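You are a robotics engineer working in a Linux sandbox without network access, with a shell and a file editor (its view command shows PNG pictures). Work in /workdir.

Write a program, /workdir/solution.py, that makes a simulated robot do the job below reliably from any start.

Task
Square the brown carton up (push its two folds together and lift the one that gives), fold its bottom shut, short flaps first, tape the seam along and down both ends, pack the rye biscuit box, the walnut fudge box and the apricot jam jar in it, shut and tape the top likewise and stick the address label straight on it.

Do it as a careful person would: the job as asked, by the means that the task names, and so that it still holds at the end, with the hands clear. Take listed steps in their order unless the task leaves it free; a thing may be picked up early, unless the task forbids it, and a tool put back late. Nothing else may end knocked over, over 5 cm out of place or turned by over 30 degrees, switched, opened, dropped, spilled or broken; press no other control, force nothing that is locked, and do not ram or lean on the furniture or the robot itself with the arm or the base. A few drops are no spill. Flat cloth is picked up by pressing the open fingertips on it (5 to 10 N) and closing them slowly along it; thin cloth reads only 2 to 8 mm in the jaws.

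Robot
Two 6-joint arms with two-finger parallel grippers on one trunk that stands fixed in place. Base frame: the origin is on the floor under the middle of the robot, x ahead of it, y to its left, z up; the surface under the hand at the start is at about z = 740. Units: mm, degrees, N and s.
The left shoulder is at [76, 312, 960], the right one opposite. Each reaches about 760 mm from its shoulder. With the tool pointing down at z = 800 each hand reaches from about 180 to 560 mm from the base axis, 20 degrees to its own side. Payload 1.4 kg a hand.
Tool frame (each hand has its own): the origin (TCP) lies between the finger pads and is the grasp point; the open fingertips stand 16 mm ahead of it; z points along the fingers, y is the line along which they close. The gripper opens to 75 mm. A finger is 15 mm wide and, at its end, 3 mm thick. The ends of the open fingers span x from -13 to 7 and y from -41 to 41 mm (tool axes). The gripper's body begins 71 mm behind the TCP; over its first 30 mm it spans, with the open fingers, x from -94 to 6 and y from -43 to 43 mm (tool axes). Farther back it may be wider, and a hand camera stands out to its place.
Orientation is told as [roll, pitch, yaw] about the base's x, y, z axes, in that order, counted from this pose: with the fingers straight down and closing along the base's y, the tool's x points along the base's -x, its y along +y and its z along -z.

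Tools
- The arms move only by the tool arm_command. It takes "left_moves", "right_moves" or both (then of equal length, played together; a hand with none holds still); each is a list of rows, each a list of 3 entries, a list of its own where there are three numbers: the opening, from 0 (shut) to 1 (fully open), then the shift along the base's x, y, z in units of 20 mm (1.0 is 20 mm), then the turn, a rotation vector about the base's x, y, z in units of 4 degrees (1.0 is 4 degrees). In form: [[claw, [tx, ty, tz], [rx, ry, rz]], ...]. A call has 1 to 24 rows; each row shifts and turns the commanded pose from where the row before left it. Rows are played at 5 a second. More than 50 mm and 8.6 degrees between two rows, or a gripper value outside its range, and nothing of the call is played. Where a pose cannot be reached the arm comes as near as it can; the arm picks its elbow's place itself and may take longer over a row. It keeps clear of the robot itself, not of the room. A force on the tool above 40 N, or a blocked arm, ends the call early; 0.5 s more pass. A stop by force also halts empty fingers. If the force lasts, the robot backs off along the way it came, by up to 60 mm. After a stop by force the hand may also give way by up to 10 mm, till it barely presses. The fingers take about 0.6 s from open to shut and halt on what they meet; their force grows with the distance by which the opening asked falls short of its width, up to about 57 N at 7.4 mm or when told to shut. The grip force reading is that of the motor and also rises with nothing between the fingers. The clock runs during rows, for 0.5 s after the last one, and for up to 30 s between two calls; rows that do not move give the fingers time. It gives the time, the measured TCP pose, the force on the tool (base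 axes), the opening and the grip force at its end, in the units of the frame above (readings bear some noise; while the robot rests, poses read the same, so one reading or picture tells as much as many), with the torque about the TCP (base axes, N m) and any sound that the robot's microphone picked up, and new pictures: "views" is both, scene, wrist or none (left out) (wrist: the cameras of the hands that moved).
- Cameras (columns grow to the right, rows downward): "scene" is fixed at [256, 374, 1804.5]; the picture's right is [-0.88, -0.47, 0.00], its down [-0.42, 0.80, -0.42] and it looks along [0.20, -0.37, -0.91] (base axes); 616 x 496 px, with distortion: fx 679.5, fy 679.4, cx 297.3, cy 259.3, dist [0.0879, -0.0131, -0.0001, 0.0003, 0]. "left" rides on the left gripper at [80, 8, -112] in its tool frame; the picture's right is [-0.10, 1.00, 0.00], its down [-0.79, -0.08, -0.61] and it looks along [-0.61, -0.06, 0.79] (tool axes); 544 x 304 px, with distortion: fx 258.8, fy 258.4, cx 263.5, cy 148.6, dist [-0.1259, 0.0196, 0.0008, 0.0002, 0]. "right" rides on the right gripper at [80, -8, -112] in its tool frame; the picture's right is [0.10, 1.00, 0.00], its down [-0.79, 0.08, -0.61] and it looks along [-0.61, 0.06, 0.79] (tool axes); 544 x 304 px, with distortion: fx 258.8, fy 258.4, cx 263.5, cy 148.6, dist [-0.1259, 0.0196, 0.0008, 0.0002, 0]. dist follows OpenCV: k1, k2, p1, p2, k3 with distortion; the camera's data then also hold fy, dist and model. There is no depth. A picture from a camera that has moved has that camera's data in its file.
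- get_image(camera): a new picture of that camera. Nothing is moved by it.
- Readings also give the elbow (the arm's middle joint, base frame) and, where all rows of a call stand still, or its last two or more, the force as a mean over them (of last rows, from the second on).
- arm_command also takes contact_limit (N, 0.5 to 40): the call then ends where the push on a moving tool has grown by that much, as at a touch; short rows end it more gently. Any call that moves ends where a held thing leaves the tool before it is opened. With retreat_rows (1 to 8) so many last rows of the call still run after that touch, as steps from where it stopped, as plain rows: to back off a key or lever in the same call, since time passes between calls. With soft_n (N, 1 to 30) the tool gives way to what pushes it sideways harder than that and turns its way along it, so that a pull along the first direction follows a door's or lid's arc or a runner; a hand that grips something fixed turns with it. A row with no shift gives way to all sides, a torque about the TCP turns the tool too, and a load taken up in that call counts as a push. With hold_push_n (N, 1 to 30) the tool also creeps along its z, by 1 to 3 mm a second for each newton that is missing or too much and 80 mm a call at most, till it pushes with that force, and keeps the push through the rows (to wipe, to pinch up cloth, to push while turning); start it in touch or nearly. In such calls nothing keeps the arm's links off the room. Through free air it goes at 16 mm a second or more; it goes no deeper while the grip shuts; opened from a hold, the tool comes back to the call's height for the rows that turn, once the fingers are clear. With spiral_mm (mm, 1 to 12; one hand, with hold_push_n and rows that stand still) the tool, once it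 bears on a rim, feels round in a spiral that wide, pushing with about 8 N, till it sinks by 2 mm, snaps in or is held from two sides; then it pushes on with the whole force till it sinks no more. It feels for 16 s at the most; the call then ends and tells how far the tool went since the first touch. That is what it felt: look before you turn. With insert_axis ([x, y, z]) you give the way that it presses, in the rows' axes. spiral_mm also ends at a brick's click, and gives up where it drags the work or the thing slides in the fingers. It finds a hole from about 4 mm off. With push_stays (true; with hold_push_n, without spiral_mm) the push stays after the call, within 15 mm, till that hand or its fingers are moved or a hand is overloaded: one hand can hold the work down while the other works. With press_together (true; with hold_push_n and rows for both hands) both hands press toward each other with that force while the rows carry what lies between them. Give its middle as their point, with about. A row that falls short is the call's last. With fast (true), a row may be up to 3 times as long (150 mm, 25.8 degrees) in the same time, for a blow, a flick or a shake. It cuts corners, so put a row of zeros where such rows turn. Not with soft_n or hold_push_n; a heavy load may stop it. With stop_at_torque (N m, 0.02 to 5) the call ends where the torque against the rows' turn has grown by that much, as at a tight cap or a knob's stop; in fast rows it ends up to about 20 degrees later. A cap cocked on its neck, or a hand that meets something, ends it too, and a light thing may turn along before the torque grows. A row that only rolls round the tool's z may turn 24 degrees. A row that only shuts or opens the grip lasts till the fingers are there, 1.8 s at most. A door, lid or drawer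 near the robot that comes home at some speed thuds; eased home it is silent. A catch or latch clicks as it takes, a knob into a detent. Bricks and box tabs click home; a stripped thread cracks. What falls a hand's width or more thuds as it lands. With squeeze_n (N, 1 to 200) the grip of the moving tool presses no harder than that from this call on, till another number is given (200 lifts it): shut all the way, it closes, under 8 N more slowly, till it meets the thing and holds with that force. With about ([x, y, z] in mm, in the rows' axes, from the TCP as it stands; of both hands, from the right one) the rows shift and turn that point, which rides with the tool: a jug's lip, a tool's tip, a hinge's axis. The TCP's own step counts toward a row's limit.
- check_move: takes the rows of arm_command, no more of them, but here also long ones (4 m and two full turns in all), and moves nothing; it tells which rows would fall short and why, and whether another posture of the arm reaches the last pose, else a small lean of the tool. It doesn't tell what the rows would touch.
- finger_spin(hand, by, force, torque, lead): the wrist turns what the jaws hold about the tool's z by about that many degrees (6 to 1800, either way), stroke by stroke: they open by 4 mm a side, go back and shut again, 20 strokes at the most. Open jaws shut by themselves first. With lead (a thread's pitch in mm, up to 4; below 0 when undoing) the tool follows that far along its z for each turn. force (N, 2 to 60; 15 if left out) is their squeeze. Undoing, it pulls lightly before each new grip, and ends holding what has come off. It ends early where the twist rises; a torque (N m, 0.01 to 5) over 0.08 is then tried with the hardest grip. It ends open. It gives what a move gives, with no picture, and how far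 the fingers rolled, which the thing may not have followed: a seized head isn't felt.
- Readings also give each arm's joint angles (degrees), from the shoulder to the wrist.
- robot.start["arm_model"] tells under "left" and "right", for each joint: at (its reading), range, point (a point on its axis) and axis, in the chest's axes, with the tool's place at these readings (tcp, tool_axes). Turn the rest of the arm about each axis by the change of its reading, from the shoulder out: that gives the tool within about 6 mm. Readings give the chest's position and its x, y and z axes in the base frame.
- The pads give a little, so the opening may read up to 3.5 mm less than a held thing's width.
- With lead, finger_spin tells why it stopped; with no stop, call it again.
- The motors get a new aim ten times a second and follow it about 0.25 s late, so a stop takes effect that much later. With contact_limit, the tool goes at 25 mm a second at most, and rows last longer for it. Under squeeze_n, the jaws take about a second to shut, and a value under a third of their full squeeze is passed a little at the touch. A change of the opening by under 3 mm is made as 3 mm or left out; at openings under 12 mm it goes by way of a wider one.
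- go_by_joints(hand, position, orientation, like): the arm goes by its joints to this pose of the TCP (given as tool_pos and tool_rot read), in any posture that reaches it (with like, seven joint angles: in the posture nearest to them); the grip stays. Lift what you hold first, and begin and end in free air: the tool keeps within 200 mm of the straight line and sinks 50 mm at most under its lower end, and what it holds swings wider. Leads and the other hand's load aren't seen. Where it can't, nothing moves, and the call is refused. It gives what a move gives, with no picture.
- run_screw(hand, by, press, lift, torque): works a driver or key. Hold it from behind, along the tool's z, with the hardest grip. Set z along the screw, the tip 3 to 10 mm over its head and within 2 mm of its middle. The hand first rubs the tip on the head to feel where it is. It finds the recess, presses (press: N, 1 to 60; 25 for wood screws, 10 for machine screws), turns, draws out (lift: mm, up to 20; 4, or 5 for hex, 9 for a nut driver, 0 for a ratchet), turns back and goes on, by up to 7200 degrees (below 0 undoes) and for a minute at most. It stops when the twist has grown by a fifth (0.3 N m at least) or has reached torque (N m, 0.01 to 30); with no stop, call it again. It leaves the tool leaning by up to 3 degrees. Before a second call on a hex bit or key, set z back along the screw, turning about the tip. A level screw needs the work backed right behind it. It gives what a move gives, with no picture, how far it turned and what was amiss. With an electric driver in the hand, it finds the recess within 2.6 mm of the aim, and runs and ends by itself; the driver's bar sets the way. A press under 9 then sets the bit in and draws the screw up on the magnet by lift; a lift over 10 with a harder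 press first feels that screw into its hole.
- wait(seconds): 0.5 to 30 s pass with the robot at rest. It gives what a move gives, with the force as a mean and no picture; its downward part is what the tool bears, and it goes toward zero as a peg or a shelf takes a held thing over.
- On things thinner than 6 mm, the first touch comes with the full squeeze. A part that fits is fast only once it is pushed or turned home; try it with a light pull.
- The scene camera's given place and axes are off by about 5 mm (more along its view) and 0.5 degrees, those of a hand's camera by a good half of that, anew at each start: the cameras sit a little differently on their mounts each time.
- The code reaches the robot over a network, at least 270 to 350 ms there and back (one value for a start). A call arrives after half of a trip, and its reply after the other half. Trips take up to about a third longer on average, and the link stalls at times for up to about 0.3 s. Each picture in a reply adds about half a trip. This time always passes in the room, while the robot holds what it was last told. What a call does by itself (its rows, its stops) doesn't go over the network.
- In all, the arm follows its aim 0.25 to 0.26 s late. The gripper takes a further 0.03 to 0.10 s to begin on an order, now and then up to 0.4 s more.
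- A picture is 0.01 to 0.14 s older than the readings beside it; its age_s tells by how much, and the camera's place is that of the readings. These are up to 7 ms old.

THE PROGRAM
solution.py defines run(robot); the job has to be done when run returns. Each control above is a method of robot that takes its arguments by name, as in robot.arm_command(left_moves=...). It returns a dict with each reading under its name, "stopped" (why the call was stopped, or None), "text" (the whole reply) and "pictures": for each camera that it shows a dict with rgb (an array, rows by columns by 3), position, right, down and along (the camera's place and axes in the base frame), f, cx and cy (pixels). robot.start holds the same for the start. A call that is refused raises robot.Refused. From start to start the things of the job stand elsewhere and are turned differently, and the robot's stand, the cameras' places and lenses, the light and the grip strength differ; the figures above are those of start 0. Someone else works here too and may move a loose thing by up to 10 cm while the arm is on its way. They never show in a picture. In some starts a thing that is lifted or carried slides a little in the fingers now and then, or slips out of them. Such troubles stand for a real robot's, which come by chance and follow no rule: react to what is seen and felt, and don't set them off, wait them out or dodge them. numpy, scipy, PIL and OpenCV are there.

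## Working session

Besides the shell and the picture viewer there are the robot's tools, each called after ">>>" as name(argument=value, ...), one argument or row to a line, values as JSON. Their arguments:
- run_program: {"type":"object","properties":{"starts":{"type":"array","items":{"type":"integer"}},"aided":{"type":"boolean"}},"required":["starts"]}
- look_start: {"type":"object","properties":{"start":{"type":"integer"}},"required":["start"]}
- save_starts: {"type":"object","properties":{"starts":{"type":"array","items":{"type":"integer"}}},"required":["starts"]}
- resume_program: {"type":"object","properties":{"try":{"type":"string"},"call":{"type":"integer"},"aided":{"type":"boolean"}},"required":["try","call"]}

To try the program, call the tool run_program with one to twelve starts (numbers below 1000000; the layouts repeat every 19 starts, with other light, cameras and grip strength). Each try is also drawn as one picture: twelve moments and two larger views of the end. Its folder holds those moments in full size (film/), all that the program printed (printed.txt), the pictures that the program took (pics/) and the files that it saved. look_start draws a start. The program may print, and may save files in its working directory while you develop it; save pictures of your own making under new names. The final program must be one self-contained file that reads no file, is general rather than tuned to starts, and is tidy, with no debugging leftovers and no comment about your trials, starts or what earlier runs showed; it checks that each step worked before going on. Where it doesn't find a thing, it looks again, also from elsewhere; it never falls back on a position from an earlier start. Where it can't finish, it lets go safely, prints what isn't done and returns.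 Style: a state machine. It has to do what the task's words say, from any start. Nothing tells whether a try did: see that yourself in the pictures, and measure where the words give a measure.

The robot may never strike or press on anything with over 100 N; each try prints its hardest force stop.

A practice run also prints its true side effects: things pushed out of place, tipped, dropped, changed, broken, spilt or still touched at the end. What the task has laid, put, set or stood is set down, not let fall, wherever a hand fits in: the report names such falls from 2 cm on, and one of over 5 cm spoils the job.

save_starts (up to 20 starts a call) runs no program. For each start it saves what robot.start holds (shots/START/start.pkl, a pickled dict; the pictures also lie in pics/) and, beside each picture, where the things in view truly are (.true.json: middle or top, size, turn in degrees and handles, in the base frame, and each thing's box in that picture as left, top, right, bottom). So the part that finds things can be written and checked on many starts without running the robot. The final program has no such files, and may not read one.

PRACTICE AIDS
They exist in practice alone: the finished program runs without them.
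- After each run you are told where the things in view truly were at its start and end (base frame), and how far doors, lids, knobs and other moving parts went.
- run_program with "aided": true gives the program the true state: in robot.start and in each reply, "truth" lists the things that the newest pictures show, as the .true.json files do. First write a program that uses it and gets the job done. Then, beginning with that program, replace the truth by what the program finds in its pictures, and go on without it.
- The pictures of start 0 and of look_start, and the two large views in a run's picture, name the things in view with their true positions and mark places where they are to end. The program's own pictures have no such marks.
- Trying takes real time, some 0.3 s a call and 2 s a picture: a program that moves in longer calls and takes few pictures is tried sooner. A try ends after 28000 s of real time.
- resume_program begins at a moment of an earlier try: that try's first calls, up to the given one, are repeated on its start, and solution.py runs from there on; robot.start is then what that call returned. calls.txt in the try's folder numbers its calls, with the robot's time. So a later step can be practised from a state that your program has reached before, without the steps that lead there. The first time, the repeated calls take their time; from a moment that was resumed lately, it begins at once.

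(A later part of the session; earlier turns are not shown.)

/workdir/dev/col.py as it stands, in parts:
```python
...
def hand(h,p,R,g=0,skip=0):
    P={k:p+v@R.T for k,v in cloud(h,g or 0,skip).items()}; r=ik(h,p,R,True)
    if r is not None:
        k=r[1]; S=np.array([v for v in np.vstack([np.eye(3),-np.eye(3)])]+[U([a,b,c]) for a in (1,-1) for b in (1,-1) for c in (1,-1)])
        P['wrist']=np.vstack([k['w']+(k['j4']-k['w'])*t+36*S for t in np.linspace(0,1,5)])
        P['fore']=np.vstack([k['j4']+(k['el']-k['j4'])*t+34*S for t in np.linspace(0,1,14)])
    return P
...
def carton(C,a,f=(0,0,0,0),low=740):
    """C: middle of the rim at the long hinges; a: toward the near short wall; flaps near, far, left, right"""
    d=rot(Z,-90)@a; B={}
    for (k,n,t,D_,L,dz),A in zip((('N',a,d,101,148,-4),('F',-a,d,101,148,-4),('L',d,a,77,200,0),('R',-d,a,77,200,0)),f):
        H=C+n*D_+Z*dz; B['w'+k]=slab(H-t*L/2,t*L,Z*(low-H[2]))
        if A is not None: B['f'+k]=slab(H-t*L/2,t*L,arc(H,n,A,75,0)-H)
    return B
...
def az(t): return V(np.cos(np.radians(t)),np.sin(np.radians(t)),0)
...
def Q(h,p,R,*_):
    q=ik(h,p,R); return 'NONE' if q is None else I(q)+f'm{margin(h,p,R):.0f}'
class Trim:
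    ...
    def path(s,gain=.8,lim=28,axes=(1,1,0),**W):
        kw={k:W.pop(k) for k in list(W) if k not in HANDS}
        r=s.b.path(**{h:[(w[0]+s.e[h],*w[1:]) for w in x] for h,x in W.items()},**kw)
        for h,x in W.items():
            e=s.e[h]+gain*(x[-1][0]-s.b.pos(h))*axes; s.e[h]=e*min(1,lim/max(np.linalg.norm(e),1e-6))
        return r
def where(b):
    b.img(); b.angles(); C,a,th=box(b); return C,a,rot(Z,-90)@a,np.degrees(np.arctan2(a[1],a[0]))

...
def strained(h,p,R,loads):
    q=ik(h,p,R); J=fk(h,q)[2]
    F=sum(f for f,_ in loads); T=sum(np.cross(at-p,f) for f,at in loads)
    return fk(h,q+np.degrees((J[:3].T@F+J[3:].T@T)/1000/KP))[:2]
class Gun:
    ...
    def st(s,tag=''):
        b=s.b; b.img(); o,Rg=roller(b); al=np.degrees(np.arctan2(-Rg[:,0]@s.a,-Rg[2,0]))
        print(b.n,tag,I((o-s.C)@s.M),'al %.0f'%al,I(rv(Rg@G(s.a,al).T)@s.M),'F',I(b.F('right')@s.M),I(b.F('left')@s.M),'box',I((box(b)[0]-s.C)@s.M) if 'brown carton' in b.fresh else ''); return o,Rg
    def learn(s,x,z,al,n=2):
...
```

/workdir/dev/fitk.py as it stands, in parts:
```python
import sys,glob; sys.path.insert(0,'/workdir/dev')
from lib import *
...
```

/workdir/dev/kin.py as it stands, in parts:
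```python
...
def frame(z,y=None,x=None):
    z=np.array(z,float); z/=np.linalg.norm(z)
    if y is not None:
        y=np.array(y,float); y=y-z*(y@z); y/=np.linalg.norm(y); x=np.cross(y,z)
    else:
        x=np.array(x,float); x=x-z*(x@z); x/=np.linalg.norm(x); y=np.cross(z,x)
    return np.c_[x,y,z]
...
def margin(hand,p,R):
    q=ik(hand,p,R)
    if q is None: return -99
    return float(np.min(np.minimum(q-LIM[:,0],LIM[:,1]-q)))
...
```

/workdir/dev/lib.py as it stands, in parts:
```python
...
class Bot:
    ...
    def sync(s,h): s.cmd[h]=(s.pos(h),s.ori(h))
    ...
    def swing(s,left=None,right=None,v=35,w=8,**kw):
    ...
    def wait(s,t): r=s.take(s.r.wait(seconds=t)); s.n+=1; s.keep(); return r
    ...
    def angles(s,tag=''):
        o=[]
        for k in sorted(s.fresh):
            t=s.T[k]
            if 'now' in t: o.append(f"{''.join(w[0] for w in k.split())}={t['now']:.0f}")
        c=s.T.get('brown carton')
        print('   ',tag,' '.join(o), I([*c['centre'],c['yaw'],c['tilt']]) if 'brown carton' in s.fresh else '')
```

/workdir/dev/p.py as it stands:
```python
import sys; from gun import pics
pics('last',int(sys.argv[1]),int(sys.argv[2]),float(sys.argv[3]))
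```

View /workdir/v/a.png

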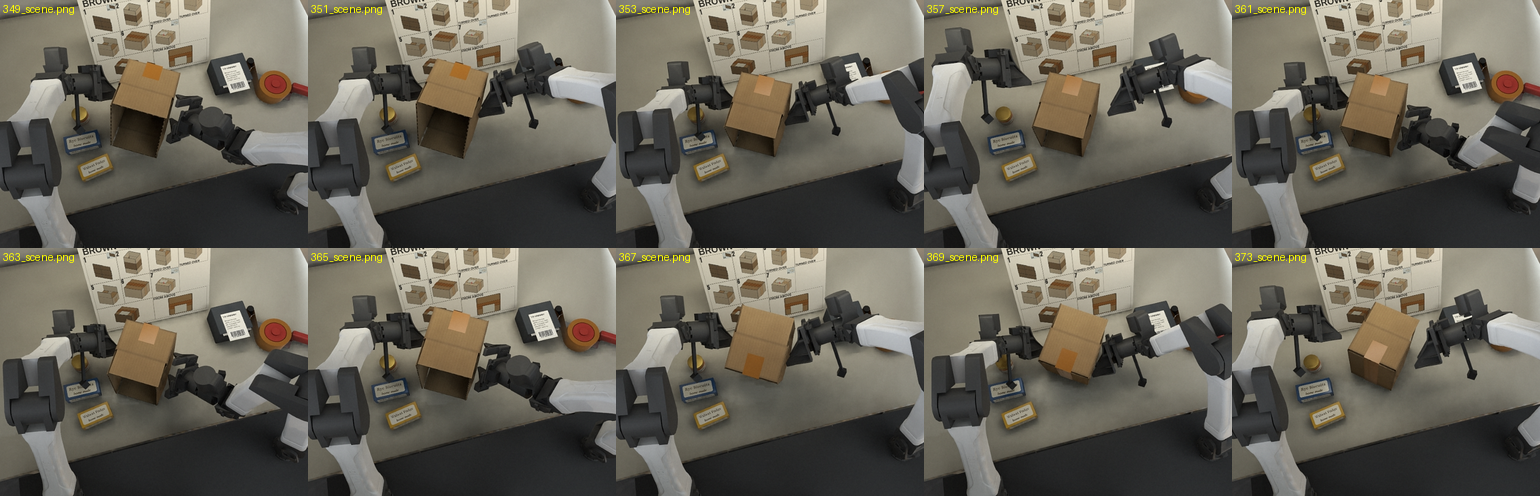

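```bash
cd /workdir; cat >> dev/col.py <<'E'
def corner(R,n,g=0):
    """the fingertip corner that leads along n (tool axes)"""
    m=R.T@n; return V(7 if m[0]>0 else -13,(3+37.5*g)*np.sign(m[1]),16)
def pivot(G0,d,off,F,W=0):
    a=np.cross(Z,d); o={}
    for h,n,R in (('left',-d,frame(-d*.66-Z*.48-a*.58,y=d+Z*-.6)),('right',d,frame(d*.8-Z*.5-a*.3,y=a))):
        t=G0-n*(79+off); o[h]=(*strained(h,t-R@corner(R,n),R,[(n*F+Z*W,t)]),0)
    return o
E
cat > solution.py <<'E'
import sys; sys.path.insert(0,'/workdir/dev')
from col import *
def run(robot):
    b=Bot(robot); b.verb=200
    C,a,d,T=where(b); C[2]=0; b.sync('right'); F=20
    def rep(tag):
        b.img(); c=V(*b.T['brown carton']['centre']); M=np.c_[np.cross(Z,d),d,Z]
        if 'inside' in b.fresh: u=(V(*b.T['inside']['top'])-c)@M; u='%.0f'%np.degrees(np.arctan2(u[0],-u[2]))+I(u)
        else: u=''
        print(b.n,tag,I(b.F('left')@M),I(b.F('right')@M),'span %.0f'%((b.pos('left')-b.pos('right'))@d),I((c-C)@M),u)
    P=lambda C,d,z,o,F,W=0:pivot(C+Z*z,d,o,F,W); C1=V(420,10,0); d1=rot(Z,-90)@az(150); G0=C+a*4
    b.swing(**P(G0,d,950,40,0)); b.go(**P(G0,d,834,25,0),v=15); e={h:b.cmd[h][0]-b.pos(h) for h in HANDS}
    E=lambda *x:{h:(w[0]+e[h],*w[1:]) for h,w in P(*x).items()}
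    b.go(**E(G0,d,834,0,0),v=6); rep('touch'); b.go(**E(G0,d,834,0,F),v=5,w=2); rep('grip')
    for z in (855,875,900): b.go(**E(G0,d,z,0,F,.45),v=6); rep('up')
    b.wait(2); rep('wait')
    b.go(**E(C1,d1,900,0,F,.45),v=10); C,d=C1,d1; rep('moved')
    for z in (860,828): b.go(**E(C,d,z,0,F),v=6); rep('down')
    b.go(**E(C,d,828,0,0),v=8); b.go(**E(C,d,828,25,0),v=8); b.go(**E(C,d,960,40,0)); rep('off'); b.angles()
E
cat > dev/t.py <<'E'
from col import *
for C,T in ((V(383,-50,0),140),(V(420,10,0),150)):
  d=rot(Z,-90)@az(T)
  for z,o,F in((828,25,0),(900,0,20),(960,40,0)): print([Q(h,*w) for h,w in pivot(C+Z*z,d,o,F).items()])
  for h,w in pivot(C+Z*830,d,0,0).items(): print(w[1].T@d*100,{k:(round((SIDE[h]*(v-C)@d).min()-79),round(v[:,2].min())) for k,v in hand(h,*w).items()})
E
cd dev; python3 t.py
```

```text
['(16,44,94,13,33,-4)m31', '(38,1,175,-55,97,-6)m0']
['(21,34,95,24,25,4)m23', '(40,-21,160,-31,94,-5)m15']
['(14,35,78,41,32,-7)m30', '(37,-43,155,9,96,-7)m20']
[-31.4  68.3 -65.9] {'finger': (0, 826), 'body': (29, 838), 'neck': (68, 880), 'stalk': (65, 845), 'cam': (46, 822), 'wrist': (95, 906), 'fore': (24, 971)}
[-53.   25.7  80.8] {'finger': (0, 813), 'body': (17, 851), 'neck': (56, 886), 'stalk': (103, 823), 'cam': (132, 795), 'wrist': (102, 913), 'fore': (167, 953)}
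['(6,41,101,9,33,-3)m31', '(34,13,159,-51,85,-14)m16']
['(11,30,101,21,25,5)m23', '(37,-3,147,-36,82,-11)m28']
['(5,30,85,38,32,-6)m30', '(32,-21,146,-4,84,-14)m29']
[-31.4  68.3 -65.9] {'finger': (0, 826), 'body': (29, 838), 'neck': (68, 880), 'stalk': (65, 845), 'cam': (46, 822), 'wrist': (93, 906), 'fore': (27, 970)}
[-53.   25.7  80.8] {'finger': (0, 813), 'body': (17, 851), 'neck': (56, 886), 'stalk': (103, 823), 'cam': (132, 795), 'wrist': (100, 913), 'fore': (161, 952)}
```

>>> resume_program(
  try="063_start7",
  call=257,
  aided=true,
)

```text
start 7: the program ran to its end; ended at 446 s after 25 calls; force stops 0; side effects: none; picture: runs/067_start7/film.png
truly, at the start (base frame, mm): brown carton middle [359.0, 25.0, 742.0], turned -90.0 degrees; rye biscuit box middle [400.0, 240.0, 760.0], turned -90.0 degrees; brown carton inside top [312.0, 25.0, 818.0], turned -90.0 degrees; walnut fudge box middle [305.0, 212.0, 758.0], turned -80.0 degrees; apricot jam jar middle [495.0, 230.0, 765.0], turned -90.0 degrees; address label middle [485.0, -320.0, 815.0], turned -90.0 degrees; brown carton back wall middle [359.0, -125.0, 751.0], turned to 178.0 degrees (shut 90.0, open 0.0); brown carton back bottom flap middle [268.0, -125.0, 751.0], turned to 0.0 degrees (shut 90.0, open 0.0); brown carton back top flap middle [451.0, -125.0, 751.0], turned to 0.0 degrees (shut 90.0, open 0.0); brown carton front bottom flap middle [268.0, 25.0, 742.0], turned to 0.0 degrees (shut 90.0, open 0.0); brown carton left wall middle [359.0, 50.0, 748.0], turned to 2.0 degrees (shut 90.0, open 0.0); brown carton left bottom flap middle [272.0, 50.0, 748.0], turned to 0.0 degrees (shut 90.0, open 0.0); brown carton left top flap middle [447.0,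 50.0, 748.0], turned to 0.0 degrees (shut 90.0, open 0.0); brown carton front top flap middle [451.0, 25.0, 742.0], turned to 0.0 degrees (shut 90.0, open 0.0); label feeder middle [515.0, -320.0, 777.0], turned -90.0 degrees; red tape gun middle [386.0, -455.0, 769.0], turned 0.0 degrees
truly, at the end (base frame, mm): brown carton middle [404.0, -68.0, 869.0], turned -23.0 degrees; rye biscuit box middle [400.0, 240.0, 760.0], turned -90.0 degrees; brown carton inside top [434.0, 3.0, 916.0], turned -23.0 degrees; walnut fudge box middle [304.0, 214.0, 758.0], turned -80.0 degrees; apricot jam jar middle [495.0, 230.0, 765.0], turned -90.0 degrees; address label middle [485.0, -320.0, 815.0], turned -90.0 degrees; brown carton back bottom flap middle [443.0, 41.0, 922.0], turned to 90.0 degrees (shut 90.0, open 0.0); brown carton back wall middle [458.0, 76.0, 869.0], turned to 87.6 degrees (shut 90.0, open 0.0); brown carton front bottom flap middle [419.0, -33.0, 922.0], turned to 89.6 degrees (shut 90.0, open 0.0); brown carton left bottom flap middle [373.0, 30.0, 918.0], turned to 89.7 degrees (shut 90.0, open 0.0); brown carton right bottom flap middle [489.0, -22.0, 918.0], turned to 89.7 degrees (shut 90.0, open 0.0); brown carton left wall middle [337.0, 44.0, 869.0], turned to 92.4 degrees (shut 90.0, open 0.0); brown carton right wall middle [525.0, -35.0, 869.0], turned to 92.4 degrees (shut 90.0, open 0.0); brown carton back top flap middle [458.0, 76.0, 778.0], turned to 1.1 degrees (shut 90.0, open 0.0); brown carton left top flap middle [338.0, 44.0, 781.0], turned to 1.3 degrees (shut 90.0, open 0.0); parcel leaflet middle [705.0, -70.0, 873.0], turned -90.0 degrees
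truly, parts that move: brown carton back wall turns from 90 (shut) to 0 (open) degrees: 178 at the start, 87.6 to 178 on the way, 87.6 at the end; brown carton back bottom flap turns from 90 (shut) to 0 (open) degrees: 0 at the start, 0 to 90.3 on the way, 90 at the end; brown carton back top flap turns from 90 (shut) to 0 (open) degrees: 0 at the start, 0 to 4.6 on the way, 1.1 at the end; brown carton front bottom flap turns from 90 (shut) to 0 (open) degrees: 0 at the start, 0 to 89.7 on the way, 89.6 at the end; brown carton left wall turns from 90 (shut) to 0 (open) degrees: 2 at the start, 2 to 92.4 on the way, 92.4 at the end; brown carton left bottom flap turns from 90 (shut) to 0 (open) degrees: 0 at the start, 0 to 90 on the way, 89.7 at the end; brown carton left top flap turns from 90 (shut) to 0 (open) degrees: 0 at the start, 0 to 1.4 on the way, 1.3 at the end; brown carton front top flap turns from 90 (shut) to 0 (open) degrees: 0 at the start, 0 to 7.1 on the way, 7.1 at the end
state restored
     bbf=90 btf=1 bw=88 fbf=90 lbf=90 ltf=1 lw=92 rbf=90 rw=92 (333,-110,869,-40,90)
  [3] note ["right hand out of reach, approached as far as the arm can: row 6 (row 6: the arm would meet the robot's body; short by 12.0 mm and 0.0 degrees)"]
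5 touch (0,1,1) (0,-1,2) span 194 (-3,-76,869) -179(-1,77,47)
7 grip (1,13,1) (-2,-16,3) span 169 (-19,-74,872) 167(10,78,45)
9 up (3,15,-4) (-2,-16,-2) span 167 (-27,-66,900) 170(6,82,37)
11 up (3,15,-5) (-3,-16,0) span 165 (-31,-61,924) 166(8,83,33)
13 up (2,14,-6) (-2,-15,0) span 165 (-32,-60,951) 165(8,84,31)
15 wait (2,15,-5) (-3,-14,1) span 165 (-32,-60,951) 166(8,84,32)
17 moved (-1,16,-3) (-1,-17,2) span 167 (-39,-65,949) 166(9,83,34)
19 down (3,13,-2) (-3,-13,3) span 167 (-39,-66,907) 165(9,82,36)
21 down (4,14,2) (-3,-14,4) span 168 (-33,-72,874) 159(18,76,45)
25 off (0,-2,-2) (1,0,-1) span 271 (-25,-76,869) 169(10,76,47)
     bbf=90 btf=1 bw=88 fbf=90 lbf=90 ltf=1 lw=92 rbf=90 rw=92 (404,-68,869,-23,90)
```

```bash
cd /workdir; python3 dev/p.py 10 5 0.5
```

```text
(no output)
```

View /workdir/v/a.png

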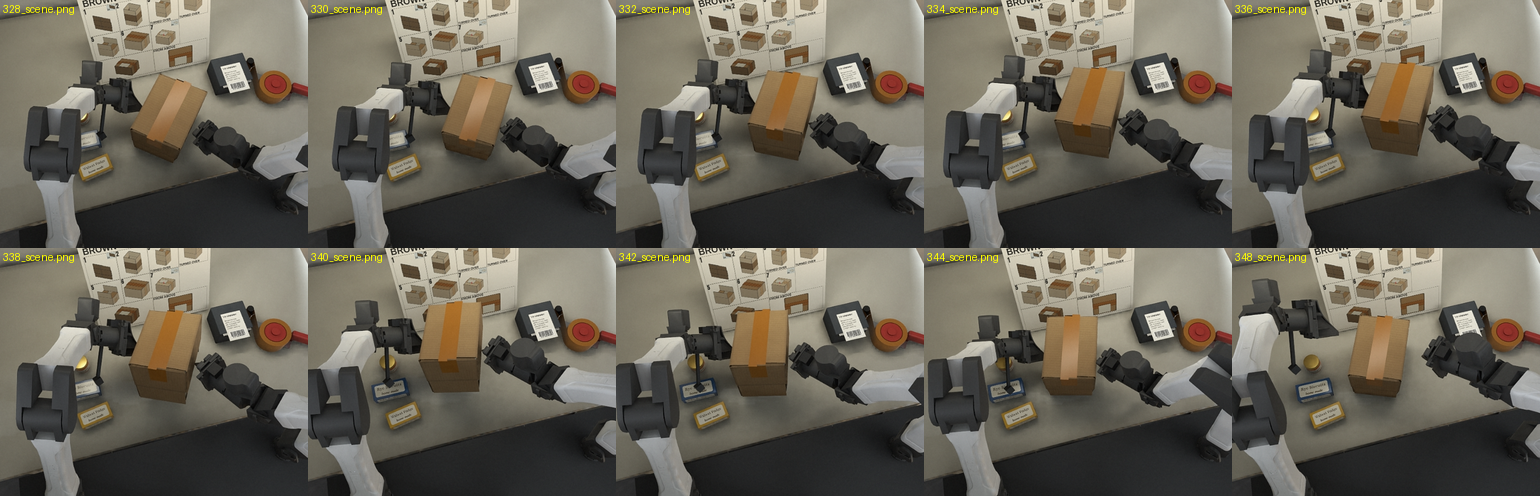

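```bash
cd /workdir; sed -i 's/frame(d\*.8-Z\*.5-a\*.3,y=a)/frame(d*.8-Z*.5+a*.3,y=a)/' dev/col.py; cat > solution.py <<'E'
import sys; sys.path.insert(0,'/workdir/dev')
from col import *
def run(robot):
    b=Bot(robot); b.verb=200
    C,a,d,T=where(b); C[2]=0; b.sync('right'); F=18
    def rep(tag):
        b.img(); c=V(*b.T['brown carton']['centre']); M=np.c_[np.cross(Z,d),d,Z]
        if 'inside' in b.fresh: u=(V(*b.T['inside']['top'])-c)@M; u='%.0f'%np.degrees(np.arctan2(u[0],-u[2]))+I(u)
        else: u=''
        print(b.n,tag,I(b.F('left')@M),I(b.F('right')@M),'span %.0f'%((b.pos('left')-b.pos('right'))@d),I((c-C)@M),u)
    C1=V(420,10,0); a1=az(150); d1=rot(Z,-90)@a1
    for G0,zh,G1,k in ((C+a*45+Z*860,945,C1-a1*29+Z*886,-1),(C1+a1*8+Z*843,900,C1+Z*836,-1)):
        up=lambda G,z:V(G[0],G[1],z)
        b.swing(**pivot(G0+Z*100,d,40,0)); b.go(**pivot(G0,d,25,0),v=15); e={h:b.cmd[h][0]-b.pos(h) for h in HANDS}
        E=lambda *x:{h:(w[0]+e[h],*w[1:]) for h,w in pivot(*x).items()}
        b.go(**E(G0,d,0,0),v=6); b.go(**E(G0,d,0,F),v=5,w=2); rep('grip')
        b.go(**E(up(G0,zh),d,0,F,.45),v=6); rep('up'); C,a,d=C1,a1,d1
        b.go(**E(up(G1+a*30,zh),d,0,F,.45),v=10); rep('moved')
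        b.go(**E(G1,d,0,F),v=6); rep('down')
        b.go(**E(G1,d,0,0),v=8); b.go(**E(G1,d,25,0),v=8); rep('off')
    b.go(**E(up(G1,980),d,40,0)); b.img(); b.angles()
E
cat > dev/t.py <<'E'
from col import *
for C,T in ((V(349,-21,0),140),(V(420,10,0),150),(V(445,-5,0),150)):
  d=rot(Z,-90)@az(T)
  for z,o,F in((840,25,0),(945,0,20),(980,40,0)): print([Q(h,*w) for h,w in pivot(C+Z*z,d,o,F).items()])
  h='right';w=pivot(C+Z*836,d,0,0)[h]; print(w[1].T@d*100,{k:(round((SIDE[h]*(v-C)@d).min()-79),round(v[:,2].min())) for k,v in hand(h,*w).items()})
E
cd dev; python3 t.py
```

```text
['(13,36,105,14,32,-8)m30', '(20,-4,166,-29,48,-21)m9']
['(18,23,101,33,23,1)m21', '(24,-22,147,-6,51,-19)m28']
['(12,26,86,46,31,-11)m29', '(18,-34,144,24,46,-23)m31']
[-53.  -25.7  80.8] {'finger': (0, 819), 'body': (17, 857), 'neck': (56, 892), 'stalk': (98, 826), 'cam': (128, 799), 'wrist': (102, 919), 'fore': (154, 969)}
['(6,39,100,11,33,-3)m31', '(15,16,138,-10,39,-37)m37']
['(11,27,95,30,25,5)m23', '(19,4,123,3,38,-34)m36']
['(5,30,81,42,32,-6)m30', '(13,-4,122,28,37,-39)m35']
[-53.  -25.7  80.8] {'finger': (0, 819), 'body': (17, 857), 'neck': (56, 892), 'stalk': (98, 826), 'cam': (128, 799), 'wrist': (100, 919), 'fore': (137, 978)}
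['(8,44,92,13,34,-1)m32', '(12,20,131,-3,36,-42)m34']
['(13,32,87,31,26,7)m24', '(16,9,117,9,35,-38)m33']
['(6,35,72,43,33,-3)m31', '(10,2,116,33,35,-45)m33']
[-53.  -25.7  80.8] {'finger': (0, 819), 'body': (17, 857), 'neck': (56, 892), 'stalk': (98, 826), 'cam': (128, 799), 'wrist': (100, 919), 'fore': (132, 981)}
```

>>> resume_program(
  try="063_start7",
  call=257,
  aided=true,
)

```text
start 7: the program ran to its end; ended at 461 s after 31 calls; force stops 0; side effects: none; picture: runs/068_start7/film.png
truly, at the start (base frame, mm): brown carton middle [359.0, 25.0, 742.0], turned -90.0 degrees; rye biscuit box middle [400.0, 240.0, 760.0], turned -90.0 degrees; brown carton inside top [312.0, 25.0, 818.0], turned -90.0 degrees; walnut fudge box middle [305.0, 212.0, 758.0], turned -80.0 degrees; apricot jam jar middle [495.0, 230.0, 765.0], turned -90.0 degrees; address label middle [485.0, -320.0, 815.0], turned -90.0 degrees; brown carton back wall middle [359.0, -125.0, 751.0], turned to 178.0 degrees (shut 90.0, open 0.0); brown carton back bottom flap middle [268.0, -125.0, 751.0], turned to 0.0 degrees (shut 90.0, open 0.0); brown carton back top flap middle [451.0, -125.0, 751.0], turned to 0.0 degrees (shut 90.0, open 0.0); brown carton front bottom flap middle [268.0, 25.0, 742.0], turned to 0.0 degrees (shut 90.0, open 0.0); brown carton left wall middle [359.0, 50.0, 748.0], turned to 2.0 degrees (shut 90.0, open 0.0); brown carton left bottom flap middle [272.0, 50.0, 748.0], turned to 0.0 degrees (shut 90.0, open 0.0); brown carton left top flap middle [447.0, 50.0, 748.0], turned to 0.0 degrees (shut 90.0, open 0.0); brown carton front top flap middle [451.0, 25.0, 742.0], turned to 0.0 degrees (shut 90.0, open 0.0); label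 feeder middle [515.0, -320.0, 777.0], turned -90.0 degrees; red tape gun middle [386.0, -455.0, 769.0], turned 0.0 degrees
truly, at the end (base frame, mm): brown carton middle [391.0, -57.0, 796.0], turned 151.0 degrees; rye biscuit box middle [400.0, 240.0, 760.0], turned -90.0 degrees; brown carton inside top [429.0, 10.0, 748.0], turned 151.0 degrees; walnut fudge box middle [304.0, 214.0, 758.0], turned -80.0 degrees; apricot jam jar middle [495.0, 230.0, 765.0], turned -90.0 degrees; address label middle [485.0, -320.0, 815.0], turned -90.0 degrees; brown carton back top flap middle [472.0, 73.0, 886.0], turned to 1.1 degrees (shut 90.0, open 0.0); brown carton front top flap middle [394.0, -53.0, 887.0], turned to 7.1 degrees (shut 90.0, open 0.0); brown carton right top flap middle [343.0, 58.0, 883.0], turned to 0.0 degrees (shut 90.0, open 0.0); brown carton back wall middle [472.0, 74.0, 795.0], turned to 87.6 degrees (shut 90.0, open 0.0); brown carton left top flap middle [520.0, -40.0, 883.0], turned to 1.3 degrees (shut 90.0, open 0.0); brown carton right wall middle [343.0, 58.0, 795.0], turned to 92.4 degrees (shut 90.0, open 0.0); brown carton front bottom flap middle [410.0, -24.0, 742.0], turned to 89.7 degrees (shut 90.0, open 0.0); brown carton left wall middle [521.0, -41.0, 795.0], turned to 92.4 degrees (shut 90.0, open 0.0); brown carton back bottom flap middle [453.0, 40.0, 742.0], turned to 90.0 degrees (shut 90.0, open 0.0); brown carton right bottom flap middle [375.0, 38.0, 746.0], turned to 89.7 degrees (shut 90.0, open 0.0)
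truly, parts that move: brown carton back wall turns from 90 (shut) to 0 (open) degrees: 178 at the start, 87.6 to 178 on the way, 87.6 at the end; brown carton back bottom flap turns from 90 (shut) to 0 (open) degrees: 0 at the start, 0 to 90.3 on the way, 90 at the end; brown carton back top flap turns from 90 (shut) to 0 (open) degrees: 0 at the start, 0 to 1.2 on the way, 1.1 at the end; brown carton front bottom flap turns from 90 (shut) to 0 (open) degrees: 0 at the start, 0 to 89.7 on the way, 89.7 at the end; brown carton left wall turns from 90 (shut) to 0 (open) degrees: 2 at the start, 2 to 92.4 on the way, 92.4 at the end; brown carton left bottom flap turns from 90 (shut) to 0 (open) degrees: 0 at the start, 0 to 90 on the way, 89.7 at the end; brown carton left top flap turns from 90 (shut) to 0 (open) degrees: 0 at the start, 0 to 1.4 on the way, 1.3 at the end; brown carton front top flap turns from 90 (shut) to 0 (open) degrees: 0 at the start, 0 to 7.1 on the way, 7.1 at the end
state restored
     bbf=90 btf=1 bw=88 fbf=90 lbf=90 ltf=1 lw=92 rbf=90 rw=92 (333,-110,869,-40,90)
6 grip (0,12,1) (-1,-15,0) span 175 (-14,-71,869) 172(7,77,47)
8 up (1,12,-1) (-1,-13,-3) span 175 (6,-69,886) -112(-36,81,15)
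10 moved (6,9,0) (3,-15,-2) span 175 (-30,-72,878) -106(-37,82,11)
12 down (4,11,1) (0,-13,2) span 175 (-49,-78,843) -86(-40,81,-3)
15 off (4,-3,0) (-1,0,0) span 244 (-49,-78,843) -86(-42,80,-3)
20 grip (-1,14,0) (1,-12,0) span 175 (-49,-73,844) -86(-42,80,-3)
22 up (3,12,-2) (0,-12,-3) span 176 (-6,-75,837) 15(13,76,-46)
24 moved (-2,12,-2) (-4,-9,0) span 175 (26,-77,838) 24(20,76,-44)
26 down (9,23,15) (-1,-28,17) span 173 (-9,-71,795) 2(1,77,-47)
29 off (2,-2,1) (-1,1,-1) span 241 (-8,-73,796) 1(1,77,-48)
     bbf=90 btf=1 bw=88 fbf=90 ftf=7 ltf=1 lw=92 rbf=90 rtf=0 rw=92 (391,-57,796,151,90)
```

```bash
cd /workdir; python3 dev/p.py 10 5 0.5
```

```text
(no output)
```

View /workdir/v/a.png

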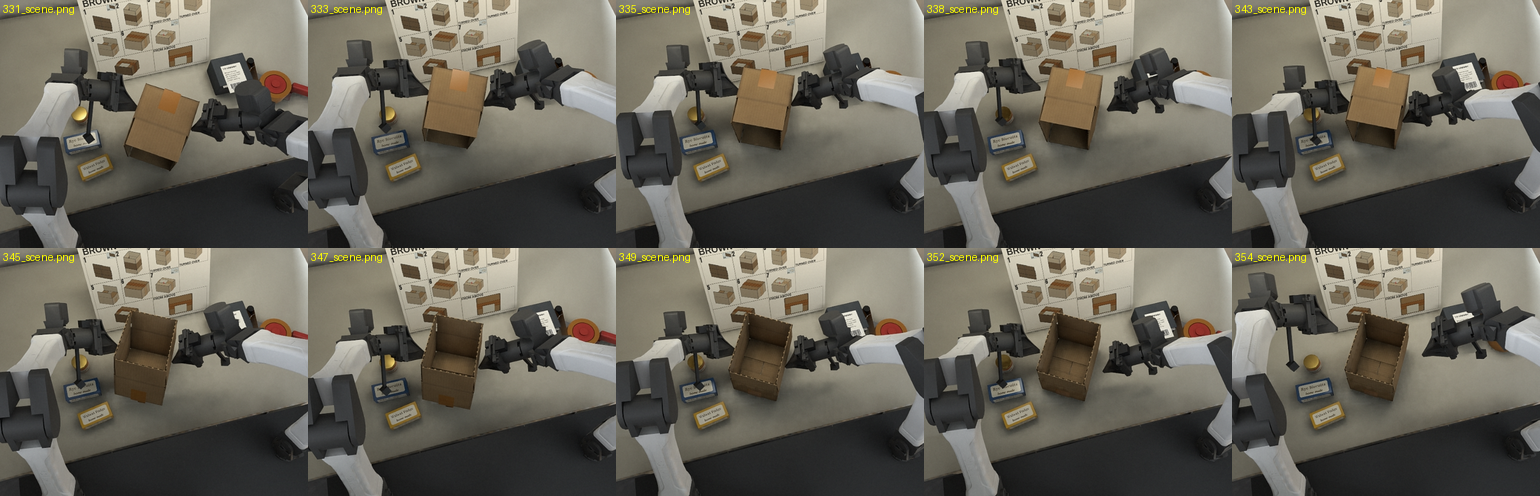

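```bash
cd /workdir; cat >> dev/col.py <<'E'
def inpose(C,a,s,o,z,pitch,tilt=0):
    """left hand over/in the carton: along the seam, tilted sideways (+: fingers point to +d)"""
    d=rot(Z,-90)@a; R=frame(-a*np.cos(np.radians(pitch))-Z*np.sin(np.radians(pitch)),y=d)
    return V(C[0],C[1],z)+a*s+d*o,rot(a,-tilt*np.sign(np.cross(a,Z)@d))@R
E
cat > dev/t.py <<'E'
from col import *
print(inpose(V(420,20,0),az(150),0,0,800,90,15)[1][:,2]@az(60))
for C in (V(420,20,848),V(420,-20,848),V(400,80,848)):
  a=az(150); print(C)
  for z in (1000,960,920,880,840,780):
    print(z,[max([p for p in range(40,100,2) if margin('left',*inpose(C,a,-14,o,z,p,t))>5],default=0) for o,t in ((0,0),(32,15),(-32,-15))])
C=V(420,20,848); B=carton(C,a)
for p,z in ((60,1000),(65,960),(70,920),(74,880),(77,850),(80,820),(80,780),(55,900),(55,850),(55,780),(50,780),(45,780)):
    P=np.vstack(list(hand('left',*inpose(C,a,0,0,z,p),.73).values())); Q_=P[P[:,2]<924]
    if len(Q_): print(p,z,I([((Q_-C)@a).min(),((Q_-C)@a).max(),((Q_-C)@az(60)).min(),((Q_-C)@az(60)).max()]))
E
cd dev; python3 t.py
```

```text
0.25881904510252074
[420.  20. 848.]
1000 [72, 72, 74]
960 [78, 76, 80]
920 [82, 82, 84]
880 [86, 86, 88]
840 [90, 90, 92]
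780 [94, 92, 94]
[420. -20. 848.]
1000 [68, 68, 70]
960 [74, 72, 76]
920 [78, 76, 80]
880 [82, 80, 84]
840 [84, 84, 86]
780 [88, 86, 88]
[400.  80. 848.]
1000 [78, 80, 80]
960 [84, 84, 86]
920 [90, 90, 92]
880 [96, 94, 96]
840 [98, 98, 98]
780 [98, 98, 98]
70 920 (-22,7,-35,35)
74 880 (-51,18,-46,46)
77 850 (-73,114,-54,54)
80 820 (-81,113,-54,54)
80 780 (-81,116,-54,54)
55 900 (-26,23,-43,43)
55 850 (-39,151,-54,54)
55 780 (-41,151,-54,54)
50 780 (-34,154,-54,54)
45 780 (-27,157,-54,54)
```

```bash
cd /workdir; ls; ls dev; wc -l dev/*.py; ls runs | tail -5; cat solution.py
```

```text
dev
pics
runs
shots
solution.py
st
start0
v
__pycache__
cam.py
col.py
fitk.py
flap.py
gs.py
gun.py
kin.py
lay.py
lib.py
p.py
pinch.py
sheet.py
srch.py
t.py
tab.py
tab2.py
turn.py
   29 dev/cam.py
  107 dev/col.py
   14 dev/fitk.py
   12 dev/flap.py
   28 dev/gs.py
   19 dev/gun.py
   64 dev/kin.py
   13 dev/lay.py
  108 dev/lib.py
    2 dev/p.py
    8 dev/pinch.py
   22 dev/sheet.py
   62 dev/srch.py
   10 dev/t.py
   16 dev/tab.py
   13 dev/tab2.py
   15 dev/turn.py
  542 total
064_start7
065_start7
066_start7
067_start7
068_start7
import sys; sys.path.insert(0,'/workdir/dev')
from col import *
def run(robot):
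    b=Bot(robot); b.verb=200
    C,a,d,T=where(b); C[2]=0; b.sync('right'); F=18
    def rep(tag):
        b.img(); c=V(*b.T['brown carton']['centre']); M=np.c_[np.cross(Z,d),d,Z]
        if 'inside' in b.fresh: u=(V(*b.T['inside']['top'])-c)@M; u='%.0f'%np.degrees(np.arctan2(u[0],-u[2]))+I(u)
        else: u=''
        print(b.n,tag,I(b.F('left')@M),I(b.F('right')@M),'span %.0f'%((b.pos('left')-b.pos('right'))@d),I((c-C)@M),u)
    C1=V(420,10,0); a1=az(150); d1=rot(Z,-90)@a1
    for G0,zh,G1,k in ((C+a*45+Z*860,945,C1-a1*29+Z*886,-1),(C1+a1*8+Z*843,900,C1+Z*836,-1)):
        up=lambda G,z:V(G[0],G[1],z)
        b.swing(**pivot(G0+Z*100,d,40,0)); b.go(**pivot(G0,d,25,0),v=15); e={h:b.cmd[h][0]-b.pos(h) for h in HANDS}
        E=lambda *x:{h:(w[0]+e[h],*w[1:]) for h,w in pivot(*x).items()}
        b.go(**E(G0,d,0,0),v=6); b.go(**E(G0,d,0,F),v=5,w=2); rep('grip')
        b.go(**E(up(G0,zh),d,0,F,.45),v=6); rep('up'); C,a,d=C1,a1,d1
        b.go(**E(up(G1+a*30,zh),d,0,F,.45),v=10); rep('moved')
        b.go(**E(G1,d,0,F),v=6); rep('down')
        b.go(**E(G1,d,0,0),v=8); b.go(**E(G1,d,25,0),v=8); rep('off')
    b.go(**E(up(G1,980),d,40,0)); b.img(); b.angles()
```

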